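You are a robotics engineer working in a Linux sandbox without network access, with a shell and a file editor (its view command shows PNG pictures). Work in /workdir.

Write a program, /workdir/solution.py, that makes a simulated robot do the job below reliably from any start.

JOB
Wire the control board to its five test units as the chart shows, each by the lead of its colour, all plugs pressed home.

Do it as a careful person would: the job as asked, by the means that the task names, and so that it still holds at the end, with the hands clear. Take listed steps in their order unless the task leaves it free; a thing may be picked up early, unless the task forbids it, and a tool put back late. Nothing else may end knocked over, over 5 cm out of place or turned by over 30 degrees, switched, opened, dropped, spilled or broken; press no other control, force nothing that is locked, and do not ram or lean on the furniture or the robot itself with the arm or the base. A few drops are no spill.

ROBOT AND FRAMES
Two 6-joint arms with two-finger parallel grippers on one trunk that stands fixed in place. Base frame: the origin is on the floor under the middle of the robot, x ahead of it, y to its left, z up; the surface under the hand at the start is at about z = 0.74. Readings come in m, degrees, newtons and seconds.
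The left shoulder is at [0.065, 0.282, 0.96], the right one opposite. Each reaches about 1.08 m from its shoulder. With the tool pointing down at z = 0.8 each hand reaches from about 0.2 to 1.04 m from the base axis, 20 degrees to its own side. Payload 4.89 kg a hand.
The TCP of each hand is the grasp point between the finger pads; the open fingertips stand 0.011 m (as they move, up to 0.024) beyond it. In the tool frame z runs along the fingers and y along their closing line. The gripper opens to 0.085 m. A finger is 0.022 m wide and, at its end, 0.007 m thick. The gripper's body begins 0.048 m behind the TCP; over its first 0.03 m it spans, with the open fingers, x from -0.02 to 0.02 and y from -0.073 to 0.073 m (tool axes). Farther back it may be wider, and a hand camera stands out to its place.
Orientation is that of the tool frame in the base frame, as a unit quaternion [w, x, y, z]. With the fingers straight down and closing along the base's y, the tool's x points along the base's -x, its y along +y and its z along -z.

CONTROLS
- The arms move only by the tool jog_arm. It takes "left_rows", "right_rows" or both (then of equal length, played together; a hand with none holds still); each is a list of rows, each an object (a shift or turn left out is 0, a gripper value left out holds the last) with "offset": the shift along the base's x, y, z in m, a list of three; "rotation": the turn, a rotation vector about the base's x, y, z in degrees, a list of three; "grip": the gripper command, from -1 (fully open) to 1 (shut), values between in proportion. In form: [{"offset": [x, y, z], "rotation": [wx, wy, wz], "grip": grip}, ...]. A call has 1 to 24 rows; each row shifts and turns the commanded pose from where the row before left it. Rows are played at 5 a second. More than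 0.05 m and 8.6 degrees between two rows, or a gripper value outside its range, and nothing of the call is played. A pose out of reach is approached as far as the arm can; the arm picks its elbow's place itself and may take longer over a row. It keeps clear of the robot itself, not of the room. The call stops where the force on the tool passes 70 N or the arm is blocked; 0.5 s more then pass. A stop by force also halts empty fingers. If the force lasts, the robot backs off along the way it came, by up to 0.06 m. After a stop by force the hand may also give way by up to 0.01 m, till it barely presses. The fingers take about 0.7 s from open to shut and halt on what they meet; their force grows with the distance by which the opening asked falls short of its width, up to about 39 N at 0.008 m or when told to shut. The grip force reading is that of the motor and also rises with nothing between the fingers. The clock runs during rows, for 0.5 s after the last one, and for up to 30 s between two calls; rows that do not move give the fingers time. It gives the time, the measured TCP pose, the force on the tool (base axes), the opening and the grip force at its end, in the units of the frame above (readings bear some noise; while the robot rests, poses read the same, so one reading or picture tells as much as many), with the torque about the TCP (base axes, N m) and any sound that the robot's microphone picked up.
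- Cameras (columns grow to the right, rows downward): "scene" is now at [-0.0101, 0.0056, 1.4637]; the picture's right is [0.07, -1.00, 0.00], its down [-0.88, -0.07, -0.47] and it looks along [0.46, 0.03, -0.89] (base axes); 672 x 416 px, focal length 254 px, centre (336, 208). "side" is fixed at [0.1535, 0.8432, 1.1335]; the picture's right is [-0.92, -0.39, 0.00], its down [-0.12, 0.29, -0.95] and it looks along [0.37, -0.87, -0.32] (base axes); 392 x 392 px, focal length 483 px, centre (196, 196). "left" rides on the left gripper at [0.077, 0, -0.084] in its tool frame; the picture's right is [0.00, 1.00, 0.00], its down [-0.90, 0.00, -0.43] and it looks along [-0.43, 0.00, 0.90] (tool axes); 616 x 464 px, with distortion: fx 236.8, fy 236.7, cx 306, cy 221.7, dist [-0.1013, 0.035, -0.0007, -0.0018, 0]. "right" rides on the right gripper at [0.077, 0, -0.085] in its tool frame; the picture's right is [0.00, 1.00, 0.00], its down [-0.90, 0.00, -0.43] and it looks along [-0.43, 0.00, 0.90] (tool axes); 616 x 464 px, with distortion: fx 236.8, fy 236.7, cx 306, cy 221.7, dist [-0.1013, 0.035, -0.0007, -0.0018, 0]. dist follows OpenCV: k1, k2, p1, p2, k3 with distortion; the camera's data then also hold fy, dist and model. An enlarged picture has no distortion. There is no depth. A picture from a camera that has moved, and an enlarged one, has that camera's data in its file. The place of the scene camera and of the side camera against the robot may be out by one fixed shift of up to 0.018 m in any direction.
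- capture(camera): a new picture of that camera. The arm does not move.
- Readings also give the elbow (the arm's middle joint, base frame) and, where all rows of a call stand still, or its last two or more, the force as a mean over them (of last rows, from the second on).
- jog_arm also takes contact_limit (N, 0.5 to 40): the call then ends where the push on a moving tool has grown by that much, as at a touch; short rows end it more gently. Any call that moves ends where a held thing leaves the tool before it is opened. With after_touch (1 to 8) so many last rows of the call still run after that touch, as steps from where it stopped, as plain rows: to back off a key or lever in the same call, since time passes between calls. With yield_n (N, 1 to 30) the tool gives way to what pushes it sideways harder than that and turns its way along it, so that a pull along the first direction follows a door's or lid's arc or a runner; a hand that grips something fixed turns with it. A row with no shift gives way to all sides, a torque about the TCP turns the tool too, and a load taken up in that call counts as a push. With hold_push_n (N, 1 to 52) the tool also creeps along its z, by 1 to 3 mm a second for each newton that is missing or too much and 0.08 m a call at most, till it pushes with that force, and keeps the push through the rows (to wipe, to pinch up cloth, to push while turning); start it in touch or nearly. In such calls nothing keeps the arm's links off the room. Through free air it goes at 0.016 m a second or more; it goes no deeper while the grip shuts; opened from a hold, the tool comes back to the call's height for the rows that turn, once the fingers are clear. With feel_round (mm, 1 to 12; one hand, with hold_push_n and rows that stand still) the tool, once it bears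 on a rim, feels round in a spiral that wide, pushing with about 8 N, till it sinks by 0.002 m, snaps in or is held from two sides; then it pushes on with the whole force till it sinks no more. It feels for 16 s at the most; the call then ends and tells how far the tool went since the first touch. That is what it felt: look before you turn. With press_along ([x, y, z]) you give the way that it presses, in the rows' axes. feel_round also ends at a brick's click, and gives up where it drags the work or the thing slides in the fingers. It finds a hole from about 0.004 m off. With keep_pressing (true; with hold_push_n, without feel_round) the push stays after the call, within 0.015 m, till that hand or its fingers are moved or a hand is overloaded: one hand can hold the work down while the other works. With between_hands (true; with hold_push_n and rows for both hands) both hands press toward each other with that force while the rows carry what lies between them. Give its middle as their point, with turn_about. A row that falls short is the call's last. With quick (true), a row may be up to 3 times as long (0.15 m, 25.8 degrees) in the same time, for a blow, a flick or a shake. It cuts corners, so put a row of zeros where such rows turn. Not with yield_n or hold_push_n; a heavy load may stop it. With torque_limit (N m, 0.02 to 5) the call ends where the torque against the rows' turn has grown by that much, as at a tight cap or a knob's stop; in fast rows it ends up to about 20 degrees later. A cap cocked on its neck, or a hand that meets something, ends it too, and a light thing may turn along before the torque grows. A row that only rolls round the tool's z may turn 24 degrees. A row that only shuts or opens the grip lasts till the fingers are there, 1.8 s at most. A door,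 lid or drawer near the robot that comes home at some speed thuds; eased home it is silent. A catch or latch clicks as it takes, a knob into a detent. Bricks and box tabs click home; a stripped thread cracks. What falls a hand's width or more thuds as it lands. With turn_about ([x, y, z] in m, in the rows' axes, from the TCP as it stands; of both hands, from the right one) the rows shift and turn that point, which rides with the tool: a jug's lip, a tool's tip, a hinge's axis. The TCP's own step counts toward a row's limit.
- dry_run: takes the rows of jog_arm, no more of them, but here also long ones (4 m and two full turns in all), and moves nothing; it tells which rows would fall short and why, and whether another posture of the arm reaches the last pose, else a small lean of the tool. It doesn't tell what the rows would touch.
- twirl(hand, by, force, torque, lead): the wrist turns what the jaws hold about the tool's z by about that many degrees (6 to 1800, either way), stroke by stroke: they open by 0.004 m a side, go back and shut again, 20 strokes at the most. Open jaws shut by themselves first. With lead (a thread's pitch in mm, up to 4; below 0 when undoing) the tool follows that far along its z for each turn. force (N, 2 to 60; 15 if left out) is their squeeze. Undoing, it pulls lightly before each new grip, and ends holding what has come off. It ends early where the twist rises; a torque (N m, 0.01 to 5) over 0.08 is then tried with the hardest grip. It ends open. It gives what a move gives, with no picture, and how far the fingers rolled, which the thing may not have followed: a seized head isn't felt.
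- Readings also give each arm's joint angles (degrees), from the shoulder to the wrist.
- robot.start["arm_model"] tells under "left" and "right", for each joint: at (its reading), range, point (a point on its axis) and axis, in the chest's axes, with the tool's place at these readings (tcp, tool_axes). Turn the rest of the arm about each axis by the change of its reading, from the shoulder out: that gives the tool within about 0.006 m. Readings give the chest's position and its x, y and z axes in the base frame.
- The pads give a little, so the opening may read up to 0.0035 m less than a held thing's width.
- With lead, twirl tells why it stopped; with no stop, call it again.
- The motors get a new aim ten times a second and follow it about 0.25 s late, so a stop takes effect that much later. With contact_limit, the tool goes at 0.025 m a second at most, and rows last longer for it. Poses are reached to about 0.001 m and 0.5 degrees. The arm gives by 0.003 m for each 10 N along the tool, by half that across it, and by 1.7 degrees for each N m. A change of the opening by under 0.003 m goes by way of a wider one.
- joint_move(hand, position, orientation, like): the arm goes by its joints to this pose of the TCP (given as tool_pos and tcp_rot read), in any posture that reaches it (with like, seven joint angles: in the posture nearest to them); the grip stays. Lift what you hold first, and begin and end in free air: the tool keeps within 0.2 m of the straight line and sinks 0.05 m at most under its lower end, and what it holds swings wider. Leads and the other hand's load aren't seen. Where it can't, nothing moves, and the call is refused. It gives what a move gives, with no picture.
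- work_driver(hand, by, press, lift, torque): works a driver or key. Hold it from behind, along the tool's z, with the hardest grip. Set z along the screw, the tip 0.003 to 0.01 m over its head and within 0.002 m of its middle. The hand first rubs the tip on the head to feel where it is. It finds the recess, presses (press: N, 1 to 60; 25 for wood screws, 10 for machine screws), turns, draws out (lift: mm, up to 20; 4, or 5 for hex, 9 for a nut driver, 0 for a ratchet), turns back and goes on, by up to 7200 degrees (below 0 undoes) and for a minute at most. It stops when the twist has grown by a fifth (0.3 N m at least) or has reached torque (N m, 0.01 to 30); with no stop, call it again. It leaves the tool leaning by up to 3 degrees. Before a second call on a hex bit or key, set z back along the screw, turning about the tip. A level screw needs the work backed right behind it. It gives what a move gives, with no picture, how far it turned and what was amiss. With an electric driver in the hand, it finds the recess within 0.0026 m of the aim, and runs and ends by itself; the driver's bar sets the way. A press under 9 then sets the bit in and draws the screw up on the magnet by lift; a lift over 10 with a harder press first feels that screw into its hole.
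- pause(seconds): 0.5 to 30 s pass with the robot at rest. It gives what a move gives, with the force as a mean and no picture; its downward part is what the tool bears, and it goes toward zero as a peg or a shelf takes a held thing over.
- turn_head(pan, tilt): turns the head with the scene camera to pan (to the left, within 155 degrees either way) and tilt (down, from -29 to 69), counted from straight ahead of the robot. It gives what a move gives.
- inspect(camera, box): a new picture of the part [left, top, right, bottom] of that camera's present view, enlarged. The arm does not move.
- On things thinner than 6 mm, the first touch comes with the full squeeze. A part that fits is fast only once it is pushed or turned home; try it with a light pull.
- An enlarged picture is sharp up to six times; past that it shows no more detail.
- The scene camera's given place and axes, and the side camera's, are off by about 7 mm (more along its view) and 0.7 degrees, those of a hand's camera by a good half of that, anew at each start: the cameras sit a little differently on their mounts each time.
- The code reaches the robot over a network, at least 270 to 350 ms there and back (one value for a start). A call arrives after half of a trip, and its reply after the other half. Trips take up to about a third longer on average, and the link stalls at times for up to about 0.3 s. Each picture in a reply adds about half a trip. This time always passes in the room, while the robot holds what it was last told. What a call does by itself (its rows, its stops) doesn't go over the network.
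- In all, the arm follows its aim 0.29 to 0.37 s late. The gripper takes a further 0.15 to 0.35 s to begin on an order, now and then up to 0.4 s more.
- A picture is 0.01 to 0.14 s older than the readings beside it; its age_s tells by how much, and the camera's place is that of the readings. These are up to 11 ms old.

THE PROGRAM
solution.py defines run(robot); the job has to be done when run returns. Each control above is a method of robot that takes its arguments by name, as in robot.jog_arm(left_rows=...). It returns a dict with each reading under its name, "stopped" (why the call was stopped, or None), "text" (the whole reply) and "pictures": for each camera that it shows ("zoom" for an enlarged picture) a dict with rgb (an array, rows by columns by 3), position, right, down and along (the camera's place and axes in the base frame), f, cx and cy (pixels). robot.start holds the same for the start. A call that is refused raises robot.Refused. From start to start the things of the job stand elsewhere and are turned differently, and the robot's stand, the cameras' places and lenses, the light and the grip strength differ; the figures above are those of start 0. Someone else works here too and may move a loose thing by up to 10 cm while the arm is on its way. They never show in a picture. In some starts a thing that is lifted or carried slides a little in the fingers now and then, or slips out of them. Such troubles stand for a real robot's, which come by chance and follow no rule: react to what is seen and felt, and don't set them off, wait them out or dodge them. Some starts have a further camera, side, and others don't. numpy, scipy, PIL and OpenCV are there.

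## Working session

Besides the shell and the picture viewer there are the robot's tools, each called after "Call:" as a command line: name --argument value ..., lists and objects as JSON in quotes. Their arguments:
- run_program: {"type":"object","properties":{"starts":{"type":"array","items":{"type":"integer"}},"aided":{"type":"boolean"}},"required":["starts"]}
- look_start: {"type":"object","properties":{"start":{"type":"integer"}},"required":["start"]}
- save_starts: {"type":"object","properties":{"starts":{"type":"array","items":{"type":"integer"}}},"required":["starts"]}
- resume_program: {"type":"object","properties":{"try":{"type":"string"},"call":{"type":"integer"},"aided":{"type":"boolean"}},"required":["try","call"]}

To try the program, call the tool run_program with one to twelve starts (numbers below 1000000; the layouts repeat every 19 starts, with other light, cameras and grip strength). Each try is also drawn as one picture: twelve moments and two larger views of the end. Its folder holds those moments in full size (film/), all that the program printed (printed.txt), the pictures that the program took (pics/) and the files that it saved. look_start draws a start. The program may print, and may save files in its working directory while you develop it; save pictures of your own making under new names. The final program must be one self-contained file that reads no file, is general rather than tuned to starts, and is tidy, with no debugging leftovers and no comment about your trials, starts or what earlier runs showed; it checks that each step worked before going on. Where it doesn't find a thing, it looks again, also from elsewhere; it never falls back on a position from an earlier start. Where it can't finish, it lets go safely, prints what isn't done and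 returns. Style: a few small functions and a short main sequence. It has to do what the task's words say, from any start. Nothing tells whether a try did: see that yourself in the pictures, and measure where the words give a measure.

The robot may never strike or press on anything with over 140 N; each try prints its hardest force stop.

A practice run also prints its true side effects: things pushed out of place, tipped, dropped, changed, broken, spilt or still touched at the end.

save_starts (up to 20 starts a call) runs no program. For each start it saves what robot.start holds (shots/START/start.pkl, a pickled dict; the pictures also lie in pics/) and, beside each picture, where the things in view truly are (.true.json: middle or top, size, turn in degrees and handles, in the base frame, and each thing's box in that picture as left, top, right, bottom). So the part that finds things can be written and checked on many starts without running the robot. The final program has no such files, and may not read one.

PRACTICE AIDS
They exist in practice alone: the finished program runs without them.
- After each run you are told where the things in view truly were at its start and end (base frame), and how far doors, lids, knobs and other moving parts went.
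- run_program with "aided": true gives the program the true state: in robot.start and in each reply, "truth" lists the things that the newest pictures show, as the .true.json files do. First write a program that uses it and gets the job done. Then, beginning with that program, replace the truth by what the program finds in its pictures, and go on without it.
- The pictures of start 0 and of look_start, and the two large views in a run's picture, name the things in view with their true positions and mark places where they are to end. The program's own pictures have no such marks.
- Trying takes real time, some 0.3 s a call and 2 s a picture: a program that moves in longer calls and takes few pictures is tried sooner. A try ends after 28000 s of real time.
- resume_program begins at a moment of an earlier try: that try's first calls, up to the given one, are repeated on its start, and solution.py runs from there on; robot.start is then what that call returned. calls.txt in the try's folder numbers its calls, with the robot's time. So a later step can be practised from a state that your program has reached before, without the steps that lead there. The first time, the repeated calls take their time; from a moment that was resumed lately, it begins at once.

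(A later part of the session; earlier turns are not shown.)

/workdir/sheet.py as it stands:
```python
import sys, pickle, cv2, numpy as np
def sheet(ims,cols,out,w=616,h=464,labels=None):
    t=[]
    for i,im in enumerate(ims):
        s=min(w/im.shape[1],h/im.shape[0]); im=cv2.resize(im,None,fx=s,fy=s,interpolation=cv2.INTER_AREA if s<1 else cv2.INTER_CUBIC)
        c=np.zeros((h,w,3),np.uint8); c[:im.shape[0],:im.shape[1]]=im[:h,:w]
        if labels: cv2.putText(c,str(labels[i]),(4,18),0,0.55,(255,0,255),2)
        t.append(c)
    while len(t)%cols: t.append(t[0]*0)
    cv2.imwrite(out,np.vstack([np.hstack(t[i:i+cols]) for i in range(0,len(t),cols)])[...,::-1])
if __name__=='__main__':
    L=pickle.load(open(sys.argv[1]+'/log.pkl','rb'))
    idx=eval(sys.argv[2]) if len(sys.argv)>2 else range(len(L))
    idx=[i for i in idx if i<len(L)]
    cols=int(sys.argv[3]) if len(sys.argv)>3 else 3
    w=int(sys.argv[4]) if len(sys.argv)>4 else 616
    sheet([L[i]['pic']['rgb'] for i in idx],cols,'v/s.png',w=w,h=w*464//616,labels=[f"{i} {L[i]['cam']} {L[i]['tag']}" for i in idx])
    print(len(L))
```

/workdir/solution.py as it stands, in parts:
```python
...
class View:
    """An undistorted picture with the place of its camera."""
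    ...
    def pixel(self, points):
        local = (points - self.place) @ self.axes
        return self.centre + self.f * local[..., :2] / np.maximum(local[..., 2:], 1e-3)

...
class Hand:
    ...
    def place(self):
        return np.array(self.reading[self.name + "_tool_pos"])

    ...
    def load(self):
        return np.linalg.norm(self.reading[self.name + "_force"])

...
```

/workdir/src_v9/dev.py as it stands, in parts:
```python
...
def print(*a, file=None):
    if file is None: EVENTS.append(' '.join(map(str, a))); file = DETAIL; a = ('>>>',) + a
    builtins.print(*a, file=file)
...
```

View /workdir/v/s.png

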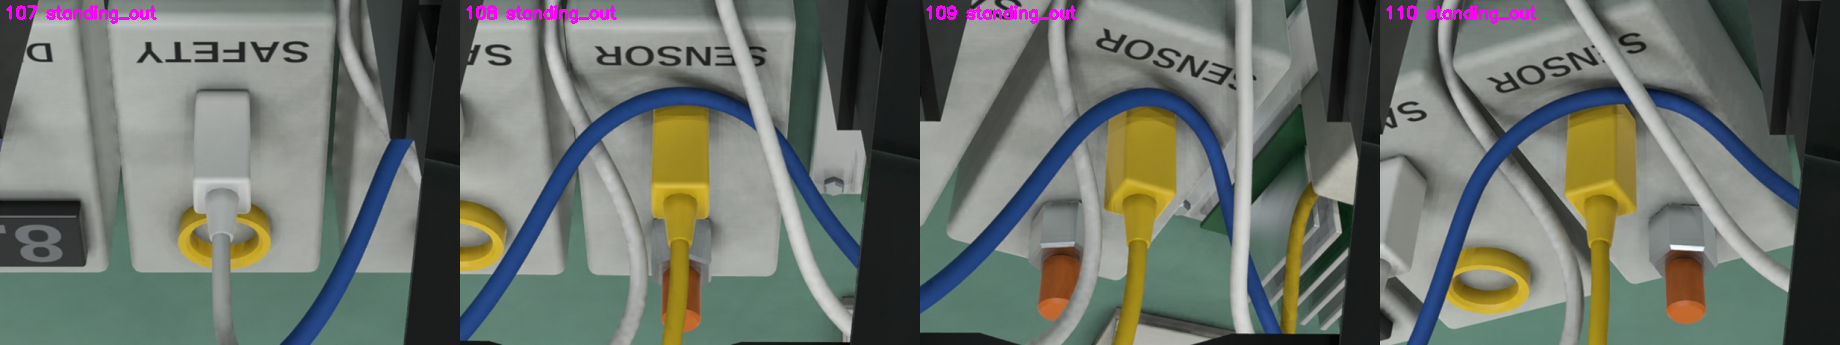

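```bash
cd /workdir; rm -rf src_v10; cp -r src src_v10; cp solution.py final_v10.py; python3 - <<'E'
import ast,re
s=open('solution.py').read(); t=ast.parse(s)
names=[n.name for n in ast.walk(t) if isinstance(n,(ast.FunctionDef,ast.ClassDef))]+[x.id for n in t.body if isinstance(n,ast.Assign) for x in ast.walk(n.targets[0]) if isinstance(x,ast.Name)]+[a.asname or a.name for n in t.body if isinstance(n,(ast.Import,ast.ImportFrom)) for a in n.names]
print('unused:',[n for n in names if len(re.findall(r'\b'+n+r'\b',s))<2])
print('file/dev words:',re.findall(r'\bopen\(|pickle|truth|DETAIL|CAP\b|imwrite|np\.load|np\.save',s))
E
grep -n "print(" solution.py; md5sum solution.py
```

```text
unused: ['run']
file/dev words: []
661:            print(f"survey: {trouble}")
1129:            print(f"{colour} lead: {trouble}")
1175:        print(f"{key[0]} lead: {trouble}")
1198:        print("Not seen to be home: " + ", ".join(amiss) if amiss else "All five leads are plugged in.")
1200:        print(f"The wiring is not finished: {trouble}.")
e179e75d6cbe58b822c85ae999de8075  solution.py
```

Call:
run_program --starts '[119,120,121,122,123,124,125,126,127,128,129,130]'

```text
start 119: the program ran to its end; ended at 918 s after 457 calls; force stops 0; side effects: none; picture: runs/032_start119/film.png
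truly, at the start (base frame, m): brown lead middle [0.371, -0.19, 0.743]; brown plug middle [0.336, -0.087, 0.746], turned 6.0 degrees; brown plug middle [0.383, -0.082, 0.746], turned 6.0 degrees; red lead middle [0.22, -0.266, 0.743]; red plug middle [0.217, -0.157, 0.747], turned -11.0 degrees; red plug middle [0.264, -0.166, 0.747], turned -11.0 degrees; yellow lead middle [0.29, 0.21, 0.743]; yellow plug middle [0.291, 0.318, 0.746], turned -13.0 degrees; yellow plug middle [0.338, 0.307, 0.746], turned -13.0 degrees; white lead middle [0.375, 0.063, 0.743]; white plug middle [0.331, 0.159, 0.746], turned 18.0 degrees; white plug middle [0.377, 0.174, 0.746], turned 18.0 degrees; blue lead middle [0.25, -0.096, 0.743]; blue plug middle [0.241, -0.002, 0.746], turned -26.0 degrees; blue plug middle [0.284, -0.023, 0.746], turned -26.0 degrees; wiring chart middle [0.69, 0.027, 0.873], turned -91.0 degrees
truly, at the end (base frame, m): brown lead middle [0.462, 0.129, 0.817]; brown plug middle [0.45, 0.084, 0.788], turned 90.0 degrees; brown plug middle [0.45, 0.17, 0.788], turned -90.0 degrees; red lead middle [0.443, 0.132, 0.81]; red plug middle [0.45, 0.25, 0.788], turned 90.0 degrees; red plug middle [0.45, 0.02, 0.788], turned 90.0 degrees; yellow lead middle [0.44, -0.038, 0.795]; yellow plug middle [0.45, 0.052, 0.788], turned 87.0 degrees; yellow plug middle [0.45, -0.12, 0.788], turned 90.0 degrees; white lead middle [0.438, -0.118, 0.799]; white plug middle [0.45, -0.044, 0.788], turned 88.0 degrees; white plug middle [0.45, -0.18, 0.788], turned 90.0 degrees; blue lead middle [0.452, -0.107, 0.821]; blue plug middle [0.45, -0.24, 0.788], turned 89.0 degrees; blue plug middle [0.45, -0.012, 0.788], turned 91.0 degrees
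All five leads are plugged in.

start 120: the program ran to its end; ended at 966 s after 468 calls; force stops 0; side effects: none; picture: runs/032_start120/film.png
truly, at the start (base frame, m): brown lead middle [0.367, -0.144, 0.743]; brown plug middle [0.335, -0.04, 0.746], turned 5.0 degrees; brown plug middle [0.383, -0.037, 0.747], turned 5.0 degrees; red lead middle [0.265, -0.309, 0.743]; red plug middle [0.243, -0.202, 0.746], turned -2.0 degrees; red plug middle [0.291, -0.204, 0.746], turned -2.0 degrees; yellow lead middle [0.308, 0.218, 0.743]; yellow plug middle [0.277, 0.322, 0.746], turned 4.0 degrees; yellow plug middle [0.325, 0.325, 0.746], turned 4.0 degrees; white lead middle [0.366, 0.001, 0.743]; white plug middle [0.323, 0.1, 0.746], turned 11.0 degrees; white plug middle [0.37, 0.109, 0.746], turned 11.0 degrees; blue lead middle [0.237, -0.059, 0.743]; blue plug middle [0.208, 0.046, 0.746], turned 2.0 degrees; blue plug middle [0.256, 0.048, 0.746], turned 2.0 degrees; thumb bolt middle [0.475, 0.43, 0.763], turned -90.0 degrees
truly, at the end (base frame, m): brown lead middle [0.45, 0.121, 0.796]; brown plug middle [0.45, 0.084, 0.788], turned 89.0 degrees; brown plug middle [0.45, 0.17, 0.788], turned -91.0 degrees; red lead middle [0.435, 0.131, 0.803]; red plug middle [0.45, 0.25, 0.788], turned 90.0 degrees; red plug middle [0.45, 0.02, 0.788], turned 90.0 degrees; yellow lead middle [0.445, -0.038, 0.802]; yellow plug middle [0.45, 0.052, 0.788], turned 89.0 degrees; yellow plug middle [0.45, -0.12, 0.788], turned 91.0 degrees; white lead middle [0.438, -0.118, 0.797]; white plug middle [0.45, -0.044, 0.788], turned 91.0 degrees; white plug middle [0.45, -0.18, 0.788], turned 90.0 degrees; blue lead middle [0.446, -0.125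, 0.817]; blue plug middle [0.45, -0.24, 0.788], turned -91.0 degrees; blue plug middle [0.45, -0.012, 0.789], turned 90.0 degrees
All five leads are plugged in.

start 121: the program ran to its end; ended at 1094 s after 557 calls; force stops 0; side effects: none; picture: runs/032_start121/film.png
truly, at the start (base frame, m): brown lead middle [0.332, -0.148, 0.743]; brown plug middle [0.326, -0.04, 0.746], turned -10.0 degrees; brown plug middle [0.374, -0.048, 0.746], turned -10.0 degrees; red lead middle [0.232, -0.279, 0.743]; red plug middle [0.221, -0.171, 0.746], turned -7.0 degrees; red plug middle [0.269, -0.176, 0.746], turned -7.0 degrees; yellow lead middle [0.312, 0.193, 0.743]; yellow plug middle [0.297, 0.299, 0.746], turned -1.0 degrees; yellow plug middle [0.345, 0.298, 0.746], turned -1.0 degrees; white lead middle [0.353, 0.062, 0.743]; white plug middle [0.343, 0.17, 0.746], turned -8.0 degrees; white plug middle [0.391, 0.164, 0.746], turned -8.0 degrees; blue lead middle [0.224, -0.008, 0.743]; blue plug middle [0.248, 0.094, 0.746], turned -29.0 degrees; blue plug middle [0.292, 0.079, 0.746], turned -28.0 degrees; wiring chart middle [0.703, 0.035, 0.873], turned -93.0 degrees
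truly, at the end (base frame, m): brown lead middle [0.469, 0.122, 0.798]; brown plug middle [0.45, 0.084, 0.788], turned 90.0 degrees; brown plug middle [0.45, 0.17, 0.788], turned -90.0 degrees; red lead middle [0.433, 0.131, 0.804]; red plug middle [0.45, 0.25, 0.788], turned 90.0 degrees; red plug middle [0.449, 0.02, 0.788], turned 90.0 degrees; yellow lead middle [0.469, -0.045, 0.819]; yellow plug middle [0.449, 0.053, 0.789], turned 90.0 degrees; yellow plug middle [0.45, -0.12, 0.788], turned 90.0 degrees; white lead middle [0.451, -0.123, 0.812]; white plug middle [0.45, -0.044, 0.788], turned 90.0 degrees; white plug middle [0.45, -0.18, 0.788], turned 90.0 degrees; blue lead middle [0.449, -0.126, 0.829]; blue plug middle [0.45, -0.24, 0.788], turned -89.0 degrees; blue plug middle [0.45, -0.012, 0.788], turned 90.0 degrees
brown lead: the plug is not square between the pads
blue lead: something was in the fingers' way
All five leads are plugged in.

start 122: the program ran to its end; ended at 999 s after 478 calls; force stops 0; side effects: none; picture: runs/032_start122/film.png
truly, at the start (base frame, m): brown lead middle [0.43, -0.079, 0.743]; brown plug middle [0.381, 0.016, 0.746], turned 17.0 degrees; brown plug middle [0.427, 0.03, 0.747], turned 17.0 degrees; red lead middle [0.316, -0.273, 0.743]; red plug middle [0.306, -0.164, 0.746], turned -7.0 degrees; red plug middle [0.353, -0.171, 0.746], turned -7.0 degrees; yellow lead middle [0.346, 0.252, 0.743]; yellow plug middle [0.375, 0.356, 0.746], turned -28.0 degrees; yellow plug middle [0.417, 0.334, 0.746], turned -28.0 degrees; white lead middle [0.403, 0.083, 0.748]; white plug middle [0.384, 0.169, 0.746], turned -6.0 degrees; white plug middle [0.432, 0.164, 0.746], turned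 -6.0 degrees; blue lead middle [0.26, -0.04, 0.743]; blue plug middle [0.286, 0.065, 0.746], turned -27.0 degrees; blue plug middle [0.329, 0.044, 0.746], turned -27.0 degrees; wiring chart middle [0.76, 0.012, 0.873], turned -101.0 degrees
truly, at the end (base frame, m): brown lead middle [0.498, 0.173, 0.796]; brown plug middle [0.5, 0.134, 0.788], turned 90.0 degrees; brown plug middle [0.5, 0.22, 0.788], turned -89.0 degrees; red lead middle [0.485, 0.18, 0.805]; red plug middle [0.5, 0.3, 0.788], turned 90.0 degrees; red plug middle [0.5, 0.07, 0.788], turned 90.0 degrees; yellow lead middle [0.521, 0.01, 0.805]; yellow plug middle [0.5, 0.102, 0.788], turned 89.0 degrees; yellow plug middle [0.5, -0.07, 0.788], turned 90.0 degrees; white lead middle [0.478, -0.072, 0.787]; white plug middle [0.5, 0.006, 0.788], turned 89.0 degrees; white plug middle [0.5, -0.13, 0.788], turned 90.0 degrees; blue lead middle [0.489, -0.065, 0.817]; blue plug middle [0.5, -0.19, 0.788], turned -90.0 degrees; blue plug middle [0.5, 0.038, 0.788], turned 90.0 degrees
brown lead: the fingers missed the plug
All five leads are plugged in.

start 123: the program ran to its end; ended at 1010 s after 488 calls; force stops 0; side effects: none; picture: runs/032_start123/film.png
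truly, at the start (base frame, m): brown lead middle [0.323, -0.196, 0.743]; brown plug middle [0.322, -0.088, 0.746], turned -13.0 degrees; brown plug middle [0.369, -0.098, 0.746], turned -13.0 degrees; red lead middle [0.236, -0.137, 0.743]; red plug middle [0.212, -0.03, 0.746], turned 0.0 degrees; red plug middle [0.26, -0.031, 0.747], turned 0.0 degrees; yellow lead middle [0.249, 0.185, 0.743]; yellow plug middle [0.239, 0.293, 0.746], turned -8.0 degrees; yellow plug middle [0.287, 0.286, 0.746], turned -8.0 degrees; white lead middle [0.344, 0.075, 0.743]; white plug middle [0.332, 0.183, 0.746], turned -6.0 degrees; white plug middle [0.379, 0.178, 0.746], turned -6.0 degrees; blue lead middle [0.269, -0.024, 0.743]; blue plug middle [0.243, 0.051, 0.746], turned 16.0 degrees; blue plug middle [0.29, 0.065, 0.746], turned 16.0 degrees; wiring chart middle [0.693, -0.046, 0.873], turned -94.0 degrees
truly, at the end (base frame, m): brown lead middle [0.463, 0.135, 0.816]; brown plug middle [0.45, 0.084, 0.788], turned 90.0 degrees; brown plug middle [0.45, 0.17, 0.789], turned -89.0 degrees; red lead middle [0.445, 0.133, 0.814]; red plug middle [0.45, 0.25, 0.788], turned 90.0 degrees; red plug middle [0.45, 0.02, 0.788], turned 90.0 degrees; yellow lead middle [0.496, -0.03, 0.808]; yellow plug middle [0.45, -0.12, 0.788], turned -90.0 degrees; yellow plug middle [0.45, 0.052, 0.788], turned 90.0 degrees; white lead middle [0.438, -0.118, 0.798]; white plug middle [0.45, -0.044, 0.788], turned 90.0 degrees; white plug middle [0.45, -0.18, 0.788], turned 91.0 degrees; blue lead middle [0.461, -0.134, 0.825]; blue plug middle [0.448, -0.24, 0.789], turned 90.0 degrees; blue plug middle [0.45, -0.012, 0.788], turned 90.0 degrees
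brown lead: something was in the fingers' way
All five leads are plugged in.

start 124: the program ran to its end; ended at 986 s after 486 calls; force stops 0; side effects: none; picture: runs/032_start124/film.png
truly, at the start (base frame, m): brown lead middle [0.42, -0.082, 0.743]; brown plug middle [0.375, 0.017, 0.746], turned 12.0 degrees; brown plug middle [0.422, 0.026, 0.747], turned 11.0 degrees; red lead middle [0.287, -0.175, 0.743]; red plug middle [0.292, -0.066, 0.746], turned -16.0 degrees; red plug middle [0.338, -0.079, 0.746], turned -16.0 degrees; yellow lead middle [0.354, 0.242, 0.743]; yellow plug middle [0.387, 0.346, 0.746], turned -30.0 degrees; yellow plug middle [0.428, 0.322, 0.746], turned -30.0 degrees; white lead middle [0.399, 0.083, 0.743]; white plug middle [0.381, 0.157, 0.746], turned -8.0 degrees; white plug middle [0.429, 0.15, 0.746], turned -8.0 degrees; blue lead middle [0.269, 0.059, 0.743]; blue plug middle [0.287, 0.166, 0.746], turned -23.0 degrees; blue plug middle [0.332, 0.147, 0.746], turned -23.0 degrees; wiring chart middle [0.743, 0.188, 0.873], turned -89.0 degrees
truly, at the end (base frame, m): brown lead middle [0.503, 0.17, 0.799]; brown plug middle [0.5, 0.134, 0.788], turned 90.0 degrees; brown plug middle [0.5, 0.22, 0.788], turned -90.0 degrees; red lead middle [0.492, 0.183, 0.813]; red plug middle [0.5, 0.3, 0.788], turned 91.0 degrees; red plug middle [0.5, 0.071, 0.788], turned 91.0 degrees; yellow lead middle [0.52, 0.008, 0.805]; yellow plug middle [0.5, 0.102, 0.788], turned 89.0 degrees; yellow plug middle [0.5, -0.07, 0.788], turned 90.0 degrees; white lead middle [0.476, -0.07, 0.779]; white plug middle [0.5, 0.006, 0.788], turned 90.0 degrees; white plug middle [0.501, -0.13, 0.788],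 turned 90.0 degrees; blue lead middle [0.499, -0.074, 0.816]; blue plug middle [0.5, -0.19, 0.788], turned -90.0 degrees; blue plug middle [0.5, 0.038, 0.788], turned 90.0 degrees
yellow lead: something was in the fingers' way
All five leads are plugged in.

start 125: the program ran to its end; ended at 944 s after 443 calls; force stops 0; side effects: none; picture: runs/032_start125/film.png
truly, at the start (base frame, m): brown lead middle [0.365, -0.16, 0.743]; brown plug middle [0.367, -0.05, 0.746], turned -16.0 degrees; brown plug middle [0.414, -0.063, 0.746], turned -15.0 degrees; red lead middle [0.294, -0.22, 0.743]; red plug middle [0.284, -0.111, 0.746], turned -7.0 degrees; red plug middle [0.329, -0.118, 0.746], turned -10.0 degrees; yellow lead middle [0.39, 0.2, 0.743]; yellow plug middle [0.35, 0.301, 0.746], turned 9.0 degrees; yellow plug middle [0.398, 0.308, 0.746], turned 9.0 degrees; white lead middle [0.424, 0.116, 0.744]; white plug middle [0.383, 0.216, 0.746], turned 12.0 degrees; white plug middle [0.43, 0.226, 0.746], turned 12.0 degrees; blue lead middle [0.302, -0.037, 0.743]; blue plug middle [0.296, 0.062, 0.746], turned -19.0 degrees; blue plug middle [0.342, 0.046, 0.746], turned -19.0 degrees; wiring chart middle [0.718, -0.072, 0.873], turned -88.0 degrees
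truly, at the end (base frame, m): brown lead middle [0.528, 0.117, 0.798]; brown plug middle [0.5, 0.084, 0.788], turned 90.0 degrees; brown plug middle [0.5, 0.17, 0.788], turned -90.0 degrees; red lead middle [0.506, 0.138, 0.827]; red plug middle [0.5, 0.25, 0.788], turned 89.0 degrees; red plug middle [0.5, 0.02, 0.788], turned 90.0 degrees; yellow lead middle [0.542, -0.039, 0.857]; yellow plug middle [0.5, 0.052, 0.788], turned 89.0 degrees; yellow plug middle [0.5, -0.12, 0.788], turned -91.0 degrees; white lead middle [0.49, -0.118, 0.8]; white plug middle [0.5, -0.044, 0.788], turned 90.0 degrees; white plug middle [0.5, -0.18, 0.788], turned 90.0 degrees; blue lead middle [0.494, -0.105, 0.804]; blue plug middle [0.5, -0.24, 0.788], turned -90.0 degrees; blue plug middle [0.5, -0.012, 0.788], turned 90.0 degrees
All five leads are plugged in.

start 126: the program ran to its end; ended at 1041 s after 523 calls; force stops 0; side effects: none; picture: runs/032_start126/film.png
truly, at the start (base frame, m): brown lead middle [0.313, -0.11, 0.747]; brown plug middle [0.309, -0.003, 0.747], turned -10.0 degrees; brown plug middle [0.356, -0.012, 0.747], turned -10.0 degrees; red lead middle [0.304, -0.254, 0.743]; red plug middle [0.294, -0.145, 0.746], turned -8.0 degrees; red plug middle [0.342, -0.152, 0.746], turned -8.0 degrees; yellow lead middle [0.321, 0.228, 0.743]; yellow plug middle [0.313, 0.337, 0.746], turned -9.0 degrees; yellow plug middle [0.36, 0.329, 0.746], turned -9.0 degrees; white lead middle [0.352, 0.042, 0.744]; white plug middle [0.322, 0.092, 0.746], turned 19.0 degrees; white plug middle [0.368, 0.108, 0.746], turned 19.0 degrees; blue lead middle [0.229, -0.107, 0.743]; blue plug middle [0.225, 0.002, 0.746], turned -11.0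 degrees; blue plug middle [0.272, -0.007, 0.746], turned -11.0 degrees; wiring chart middle [0.723, -0.007, 0.873], turned -91.0 degrees
truly, at the end (base frame, m): brown lead middle [0.448, 0.125, 0.797]; brown plug middle [0.45, 0.084, 0.788], turned 91.0 degrees; brown plug middle [0.45, 0.171, 0.789], turned -90.0 degrees; red lead middle [0.456, 0.139, 0.827]; red plug middle [0.45, 0.25, 0.788], turned -92.0 degrees; red plug middle [0.45, 0.02, 0.788], turned 90.0 degrees; yellow lead middle [0.472, -0.04, 0.804]; yellow plug middle [0.45, 0.052, 0.788], turned 89.0 degrees; yellow plug middle [0.45, -0.12, 0.788], turned 89.0 degrees; white lead middle [0.421, -0.117, 0.781]; white plug middle [0.45, -0.045, 0.788], turned 90.0 degrees; white plug middle [0.45, -0.18, 0.788], turned 90.0 degrees; blue lead middle [0.443, -0.131, 0.829]; blue plug middle [0.45, -0.24, 0.788], turned -89.0 degrees; blue plug middle [0.45, -0.012, 0.788], turned 90.0 degrees
brown lead: the plug is not square between the pads
yellow lead: something was in the fingers' way
red lead: something was in the fingers' way
All five leads are plugged in.

start 127: the program ran to its end; ended at 930 s after 469 calls; force stops 0; side effects: none; picture: runs/032_start127/film.png
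truly, at the start (base frame, m): brown lead middle [0.336, -0.205, 0.744]; brown plug middle [0.331, -0.095, 0.746], turned -10.0 degrees; brown plug middle [0.377, -0.106, 0.746], turned -10.0 degrees; red lead middle [0.324, -0.226, 0.745]; red plug middle [0.235, -0.169, 0.746], turned 39.0 degrees; red plug middle [0.271, -0.127, 0.747], turned 38.0 degrees; yellow lead middle [0.241, 0.242, 0.743]; yellow plug middle [0.277, 0.344, 0.746], turned -32.0 degrees; yellow plug middle [0.318, 0.319, 0.746], turned -32.0 degrees; white lead middle [0.349, 0.075, 0.743]; white plug middle [0.323, 0.181, 0.746], turned 1.0 degrees; white plug middle [0.371, 0.182, 0.746], turned 1.0 degrees; blue lead middle [0.255, -0.076, 0.743]; blue plug middle [0.228, -0.003, 0.746], turned -10.0 degrees; blue plug middle [0.275, -0.012, 0.746], turned -10.0 degrees; wiring chart middle [0.72, 0.062, 0.873], turned -82.0 degrees
truly, at the end (base frame, m): brown lead middle [0.447, 0.122, 0.795]; brown plug middle [0.45, 0.084, 0.788], turned 90.0 degrees; brown plug middle [0.45, 0.17, 0.788], turned -90.0 degrees; red lead middle [0.446, 0.145, 0.833]; red plug middle [0.45, 0.02, 0.788], turned -90.0 degrees; red plug middle [0.45, 0.25, 0.788], turned -90.0 degrees; yellow lead middle [0.435, -0.035, 0.791]; yellow plug middle [0.45, 0.052, 0.788], turned 89.0 degrees; yellow plug middle [0.45, -0.12, 0.788], turned 91.0 degrees; white lead middle [0.438, -0.117, 0.799]; white plug middle [0.45, -0.044, 0.788], turned 89.0 degrees; white plug middle [0.45, -0.18, 0.788], turned 90.0 degrees; blue lead middle [0.452, -0.109, 0.821]; blue plug middle [0.45, -0.24, 0.788], turned 90.0 degrees; blue plug middle [0.45, -0.012, 0.788], turned 90.0 degrees
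All five leads are plugged in.

start 128: the program ran to its end; ended at 1011 s after 506 calls; force stops 0; side effects: none; picture: runs/032_start128/film.png
truly, at the start (base frame, m): brown lead middle [0.36, -0.123, 0.743]; brown plug middle [0.323, -0.021, 0.746], turned 7.0 degrees; brown plug middle [0.371, -0.015, 0.746], turned 7.0 degrees; red lead middle [0.227, -0.245, 0.743]; red plug middle [0.226, -0.136, 0.746], turned -13.0 degrees; red plug middle [0.273, -0.147, 0.746], turned -13.0 degrees; yellow lead middle [0.311, 0.221, 0.743]; yellow plug middle [0.31, 0.304, 0.746], turned 21.0 degrees; yellow plug middle [0.355, 0.321, 0.746], turned 21.0 degrees; white lead middle [0.303, 0.06, 0.743]; white plug middle [0.308, 0.168, 0.746], turned -16.0 degrees; white plug middle [0.355, 0.155, 0.746], turned -16.0 degrees; blue lead middle [0.265, -0.021, 0.744]; blue plug middle [0.22, 0.079, 0.746], turned 11.0 degrees; blue plug middle [0.268, 0.087, 0.746], turned 13.0 degrees; wiring chart middle [0.679, 0.152, 0.873], turned -86.0 degrees
truly, at the end (base frame, m): brown lead middle [0.453, 0.12, 0.799]; brown plug middle [0.45, 0.084, 0.788], turned 90.0 degrees; brown plug middle [0.45, 0.17, 0.788], turned -91.0 degrees; red lead middle [0.436, 0.13, 0.802]; red plug middle [0.45, 0.25, 0.788], turned 90.0 degrees; red plug middle [0.45, 0.02, 0.788], turned 90.0 degrees; yellow lead middle [0.469, -0.05, 0.821]; yellow plug middle [0.45, 0.052, 0.788], turned 89.0 degrees; yellow plug middle [0.45, -0.12, 0.788], turned 90.0 degrees; white lead middle [0.454, -0.123, 0.811]; white plug middle [0.45, -0.044, 0.788], turned 90.0 degrees; white plug middle [0.45, -0.18, 0.788], turned 90.0 degrees; blue lead middle [0.447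, -0.122, 0.816]; blue plug middle [0.45, -0.24, 0.788], turned -89.0 degrees; blue plug middle [0.45, -0.012, 0.788], turned 90.0 degrees
red lead: the plug cannot be seated as it is held
All five leads are plugged in.

start 129: the program ran to its end; ended at 954 s after 478 calls; force stops 0; side effects: none; picture: runs/032_start129/film.png
truly, at the start (base frame, m): brown lead middle [0.37, -0.161, 0.743]; brown plug middle [0.333, -0.059, 0.746], turned 7.0 degrees; brown plug middle [0.381, -0.053, 0.747], turned 6.0 degrees; red lead middle [0.23, -0.292, 0.743]; red plug middle [0.248, -0.184, 0.746], turned -22.0 degrees; red plug middle [0.292, -0.203, 0.746], turned -22.0 degrees; yellow lead middle [0.333, 0.175, 0.743]; yellow plug middle [0.338, 0.266, 0.746], turned 8.0 degrees; yellow plug middle [0.386, 0.273, 0.746], turned 8.0 degrees; white lead middle [0.365, 0.003, 0.743]; white plug middle [0.319, 0.101, 0.746], turned 12.0 degrees; white plug middle [0.366, 0.111, 0.746], turned 12.0 degrees; blue lead middle [0.279, -0.072, 0.743]; blue plug middle [0.233, 0.026, 0.746], turned 12.0 degrees; blue plug middle [0.28, 0.036, 0.746], turned 12.0 degrees; wiring chart middle [0.672, 0.069, 0.873], turned -87.0 degrees
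truly, at the end (base frame, m): brown lead middle [0.501, 0.117, 0.802]; brown plug middle [0.45, 0.084, 0.788], turned 90.0 degrees; brown plug middle [0.45, 0.17, 0.788], turned -90.0 degrees; red lead middle [0.443, 0.133, 0.811]; red plug middle [0.45, 0.25, 0.788], turned 89.0 degrees; red plug middle [0.45, 0.02, 0.788], turned 90.0 degrees; yellow lead middle [0.468, -0.039, 0.807]; yellow plug middle [0.45, 0.052, 0.788], turned 89.0 degrees; yellow plug middle [0.45, -0.119, 0.788], turned 90.0 degrees; white lead middle [0.453, -0.123, 0.809]; white plug middle [0.45, -0.044, 0.788], turned 90.0 degrees; white plug middle [0.45, -0.18, 0.788], turned 90.0 degrees; blue lead middle [0.447, -0.122, 0.816]; blue plug middle [0.45, -0.24, 0.788], turned -91.0 degrees; blue plug middle [0.45, -0.012, 0.788], turned 90.0 degrees
All five leads are plugged in.

start 130: the program ran to its end; ended at 930 s after 461 calls; force stops 0; side effects: none; picture: runs/032_start130/film.png
truly, at the start (base frame, m): brown lead middle [0.413, -0.153, 0.743]; brown plug middle [0.373, -0.053, 0.746], turned 9.0 degrees; brown plug middle [0.42, -0.045, 0.746], turned 9.0 degrees; red lead middle [0.313, -0.288, 0.743]; red plug middle [0.298, -0.18, 0.746], turned -5.0 degrees; red plug middle [0.346, -0.185, 0.746], turned -5.0 degrees; yellow lead middle [0.397, 0.235, 0.743]; yellow plug middle [0.392, 0.343, 0.746], turned -10.0 degrees; yellow plug middle [0.439, 0.334, 0.746], turned -10.0 degrees; white lead middle [0.427, 0.082, 0.743]; white plug middle [0.395, 0.186, 0.746], turned 4.0 degrees; white plug middle [0.443, 0.19, 0.746], turned 4.0 degrees; blue lead middle [0.268, -0.074, 0.743]; blue plug middle [0.287, 0.033, 0.746], turned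 -23.0 degrees; blue plug middle [0.331, 0.015, 0.746], turned -23.0 degrees; wiring chart middle [0.747, 0.065, 0.873], turned -90.0 degrees
truly, at the end (base frame, m): brown lead middle [0.549, 0.117, 0.798]; brown plug middle [0.5, 0.084, 0.788], turned 90.0 degrees; brown plug middle [0.5, 0.17, 0.788], turned -90.0 degrees; red lead middle [0.506, 0.137, 0.826]; red plug middle [0.5, 0.249, 0.788], turned 90.0 degrees; red plug middle [0.5, 0.02, 0.788], turned 90.0 degrees; yellow lead middle [0.519, -0.046, 0.819]; yellow plug middle [0.5, 0.052, 0.788], turned 89.0 degrees; yellow plug middle [0.5, -0.12, 0.788], turned 90.0 degrees; white lead middle [0.49, -0.118, 0.799]; white plug middle [0.5, -0.044, 0.788], turned 89.0 degrees; white plug middle [0.5, -0.179, 0.788], turned 90.0 degrees; blue lead middle [0.493, -0.126, 0.818]; blue plug middle [0.5, -0.24, 0.788], turned -90.0 degrees; blue plug middle [0.5, -0.012, 0.788], turned 90.0 degrees
All five leads are plugged in.
```

```bash
cd /workdir; md5sum solution.py final_v10.py runs/032_start130/solution.py; cat > t46.py <<'E'
import cv2,glob,json,numpy as np
import solution as S
from sheet import sheet
ims=[];labs=[]
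for st,name,c in ((123,'blue unit',[0.45,-0.24,0.788]),(123,'brown unit',[0.45,0.17,0.788]),(121,'yellow port',[0.45,0.052,0.788]),(120,'blue port',[0.45,-0.012,0.788]),(126,'brown unit',[0.45,0.17,0.788])):
    got=[]
    for f in sorted(glob.glob(f'runs/032_start{st}/pics/*_zoom.png'))[-16:]:
        j=json.load(open(f.replace('.png','.json'))); j['rgb']=cv2.imread(f)[...,::-1]; v=S.View(j)
        if np.linalg.norm(v.pixel(np.array(c))-np.array(j['rgb'].shape[1::-1])/2)<110 and v.place[2]<0.96: got.append((j['rgb'],f"{st} {name} {f.split('/')[-1][:3]}"))
    for im,l in got[-2:]: ims.append(im); labs.append(l)
sheet(ims,3,'v/s.png',w=600,h=450,labels=labs); print(labs)
E
python3 t46.py
```

```text
e179e75d6cbe58b822c85ae999de8075  solution.py
e179e75d6cbe58b822c85ae999de8075  final_v10.py
e179e75d6cbe58b822c85ae999de8075  runs/032_start130/solution.py
['123 blue unit 493', '123 blue unit 525', '123 brown unit 516', '121 yellow port 577', '120 blue port 513', '120 blue port 516', '126 brown unit 553']
```

View /workdir/v/s.png

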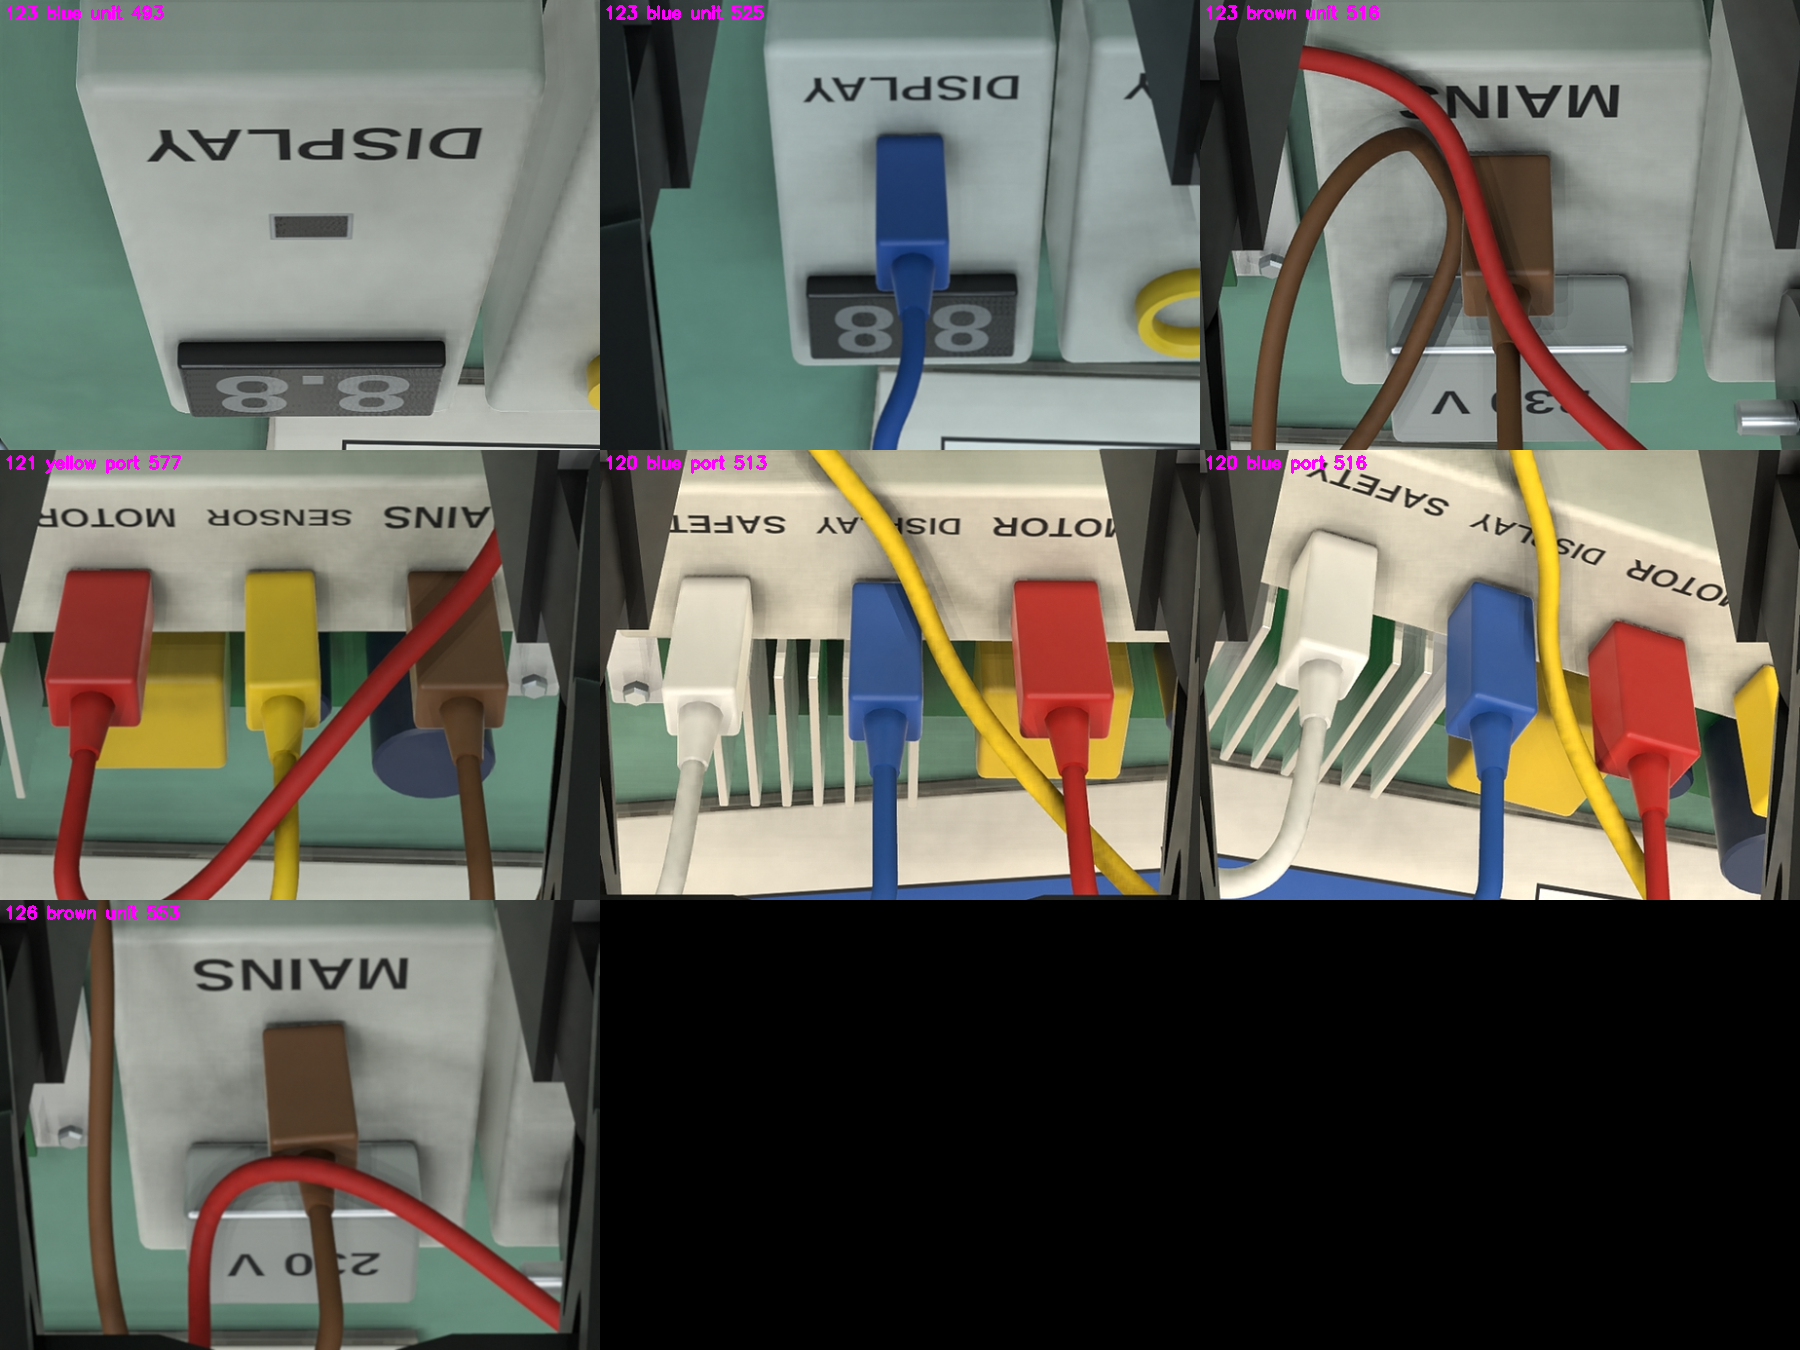

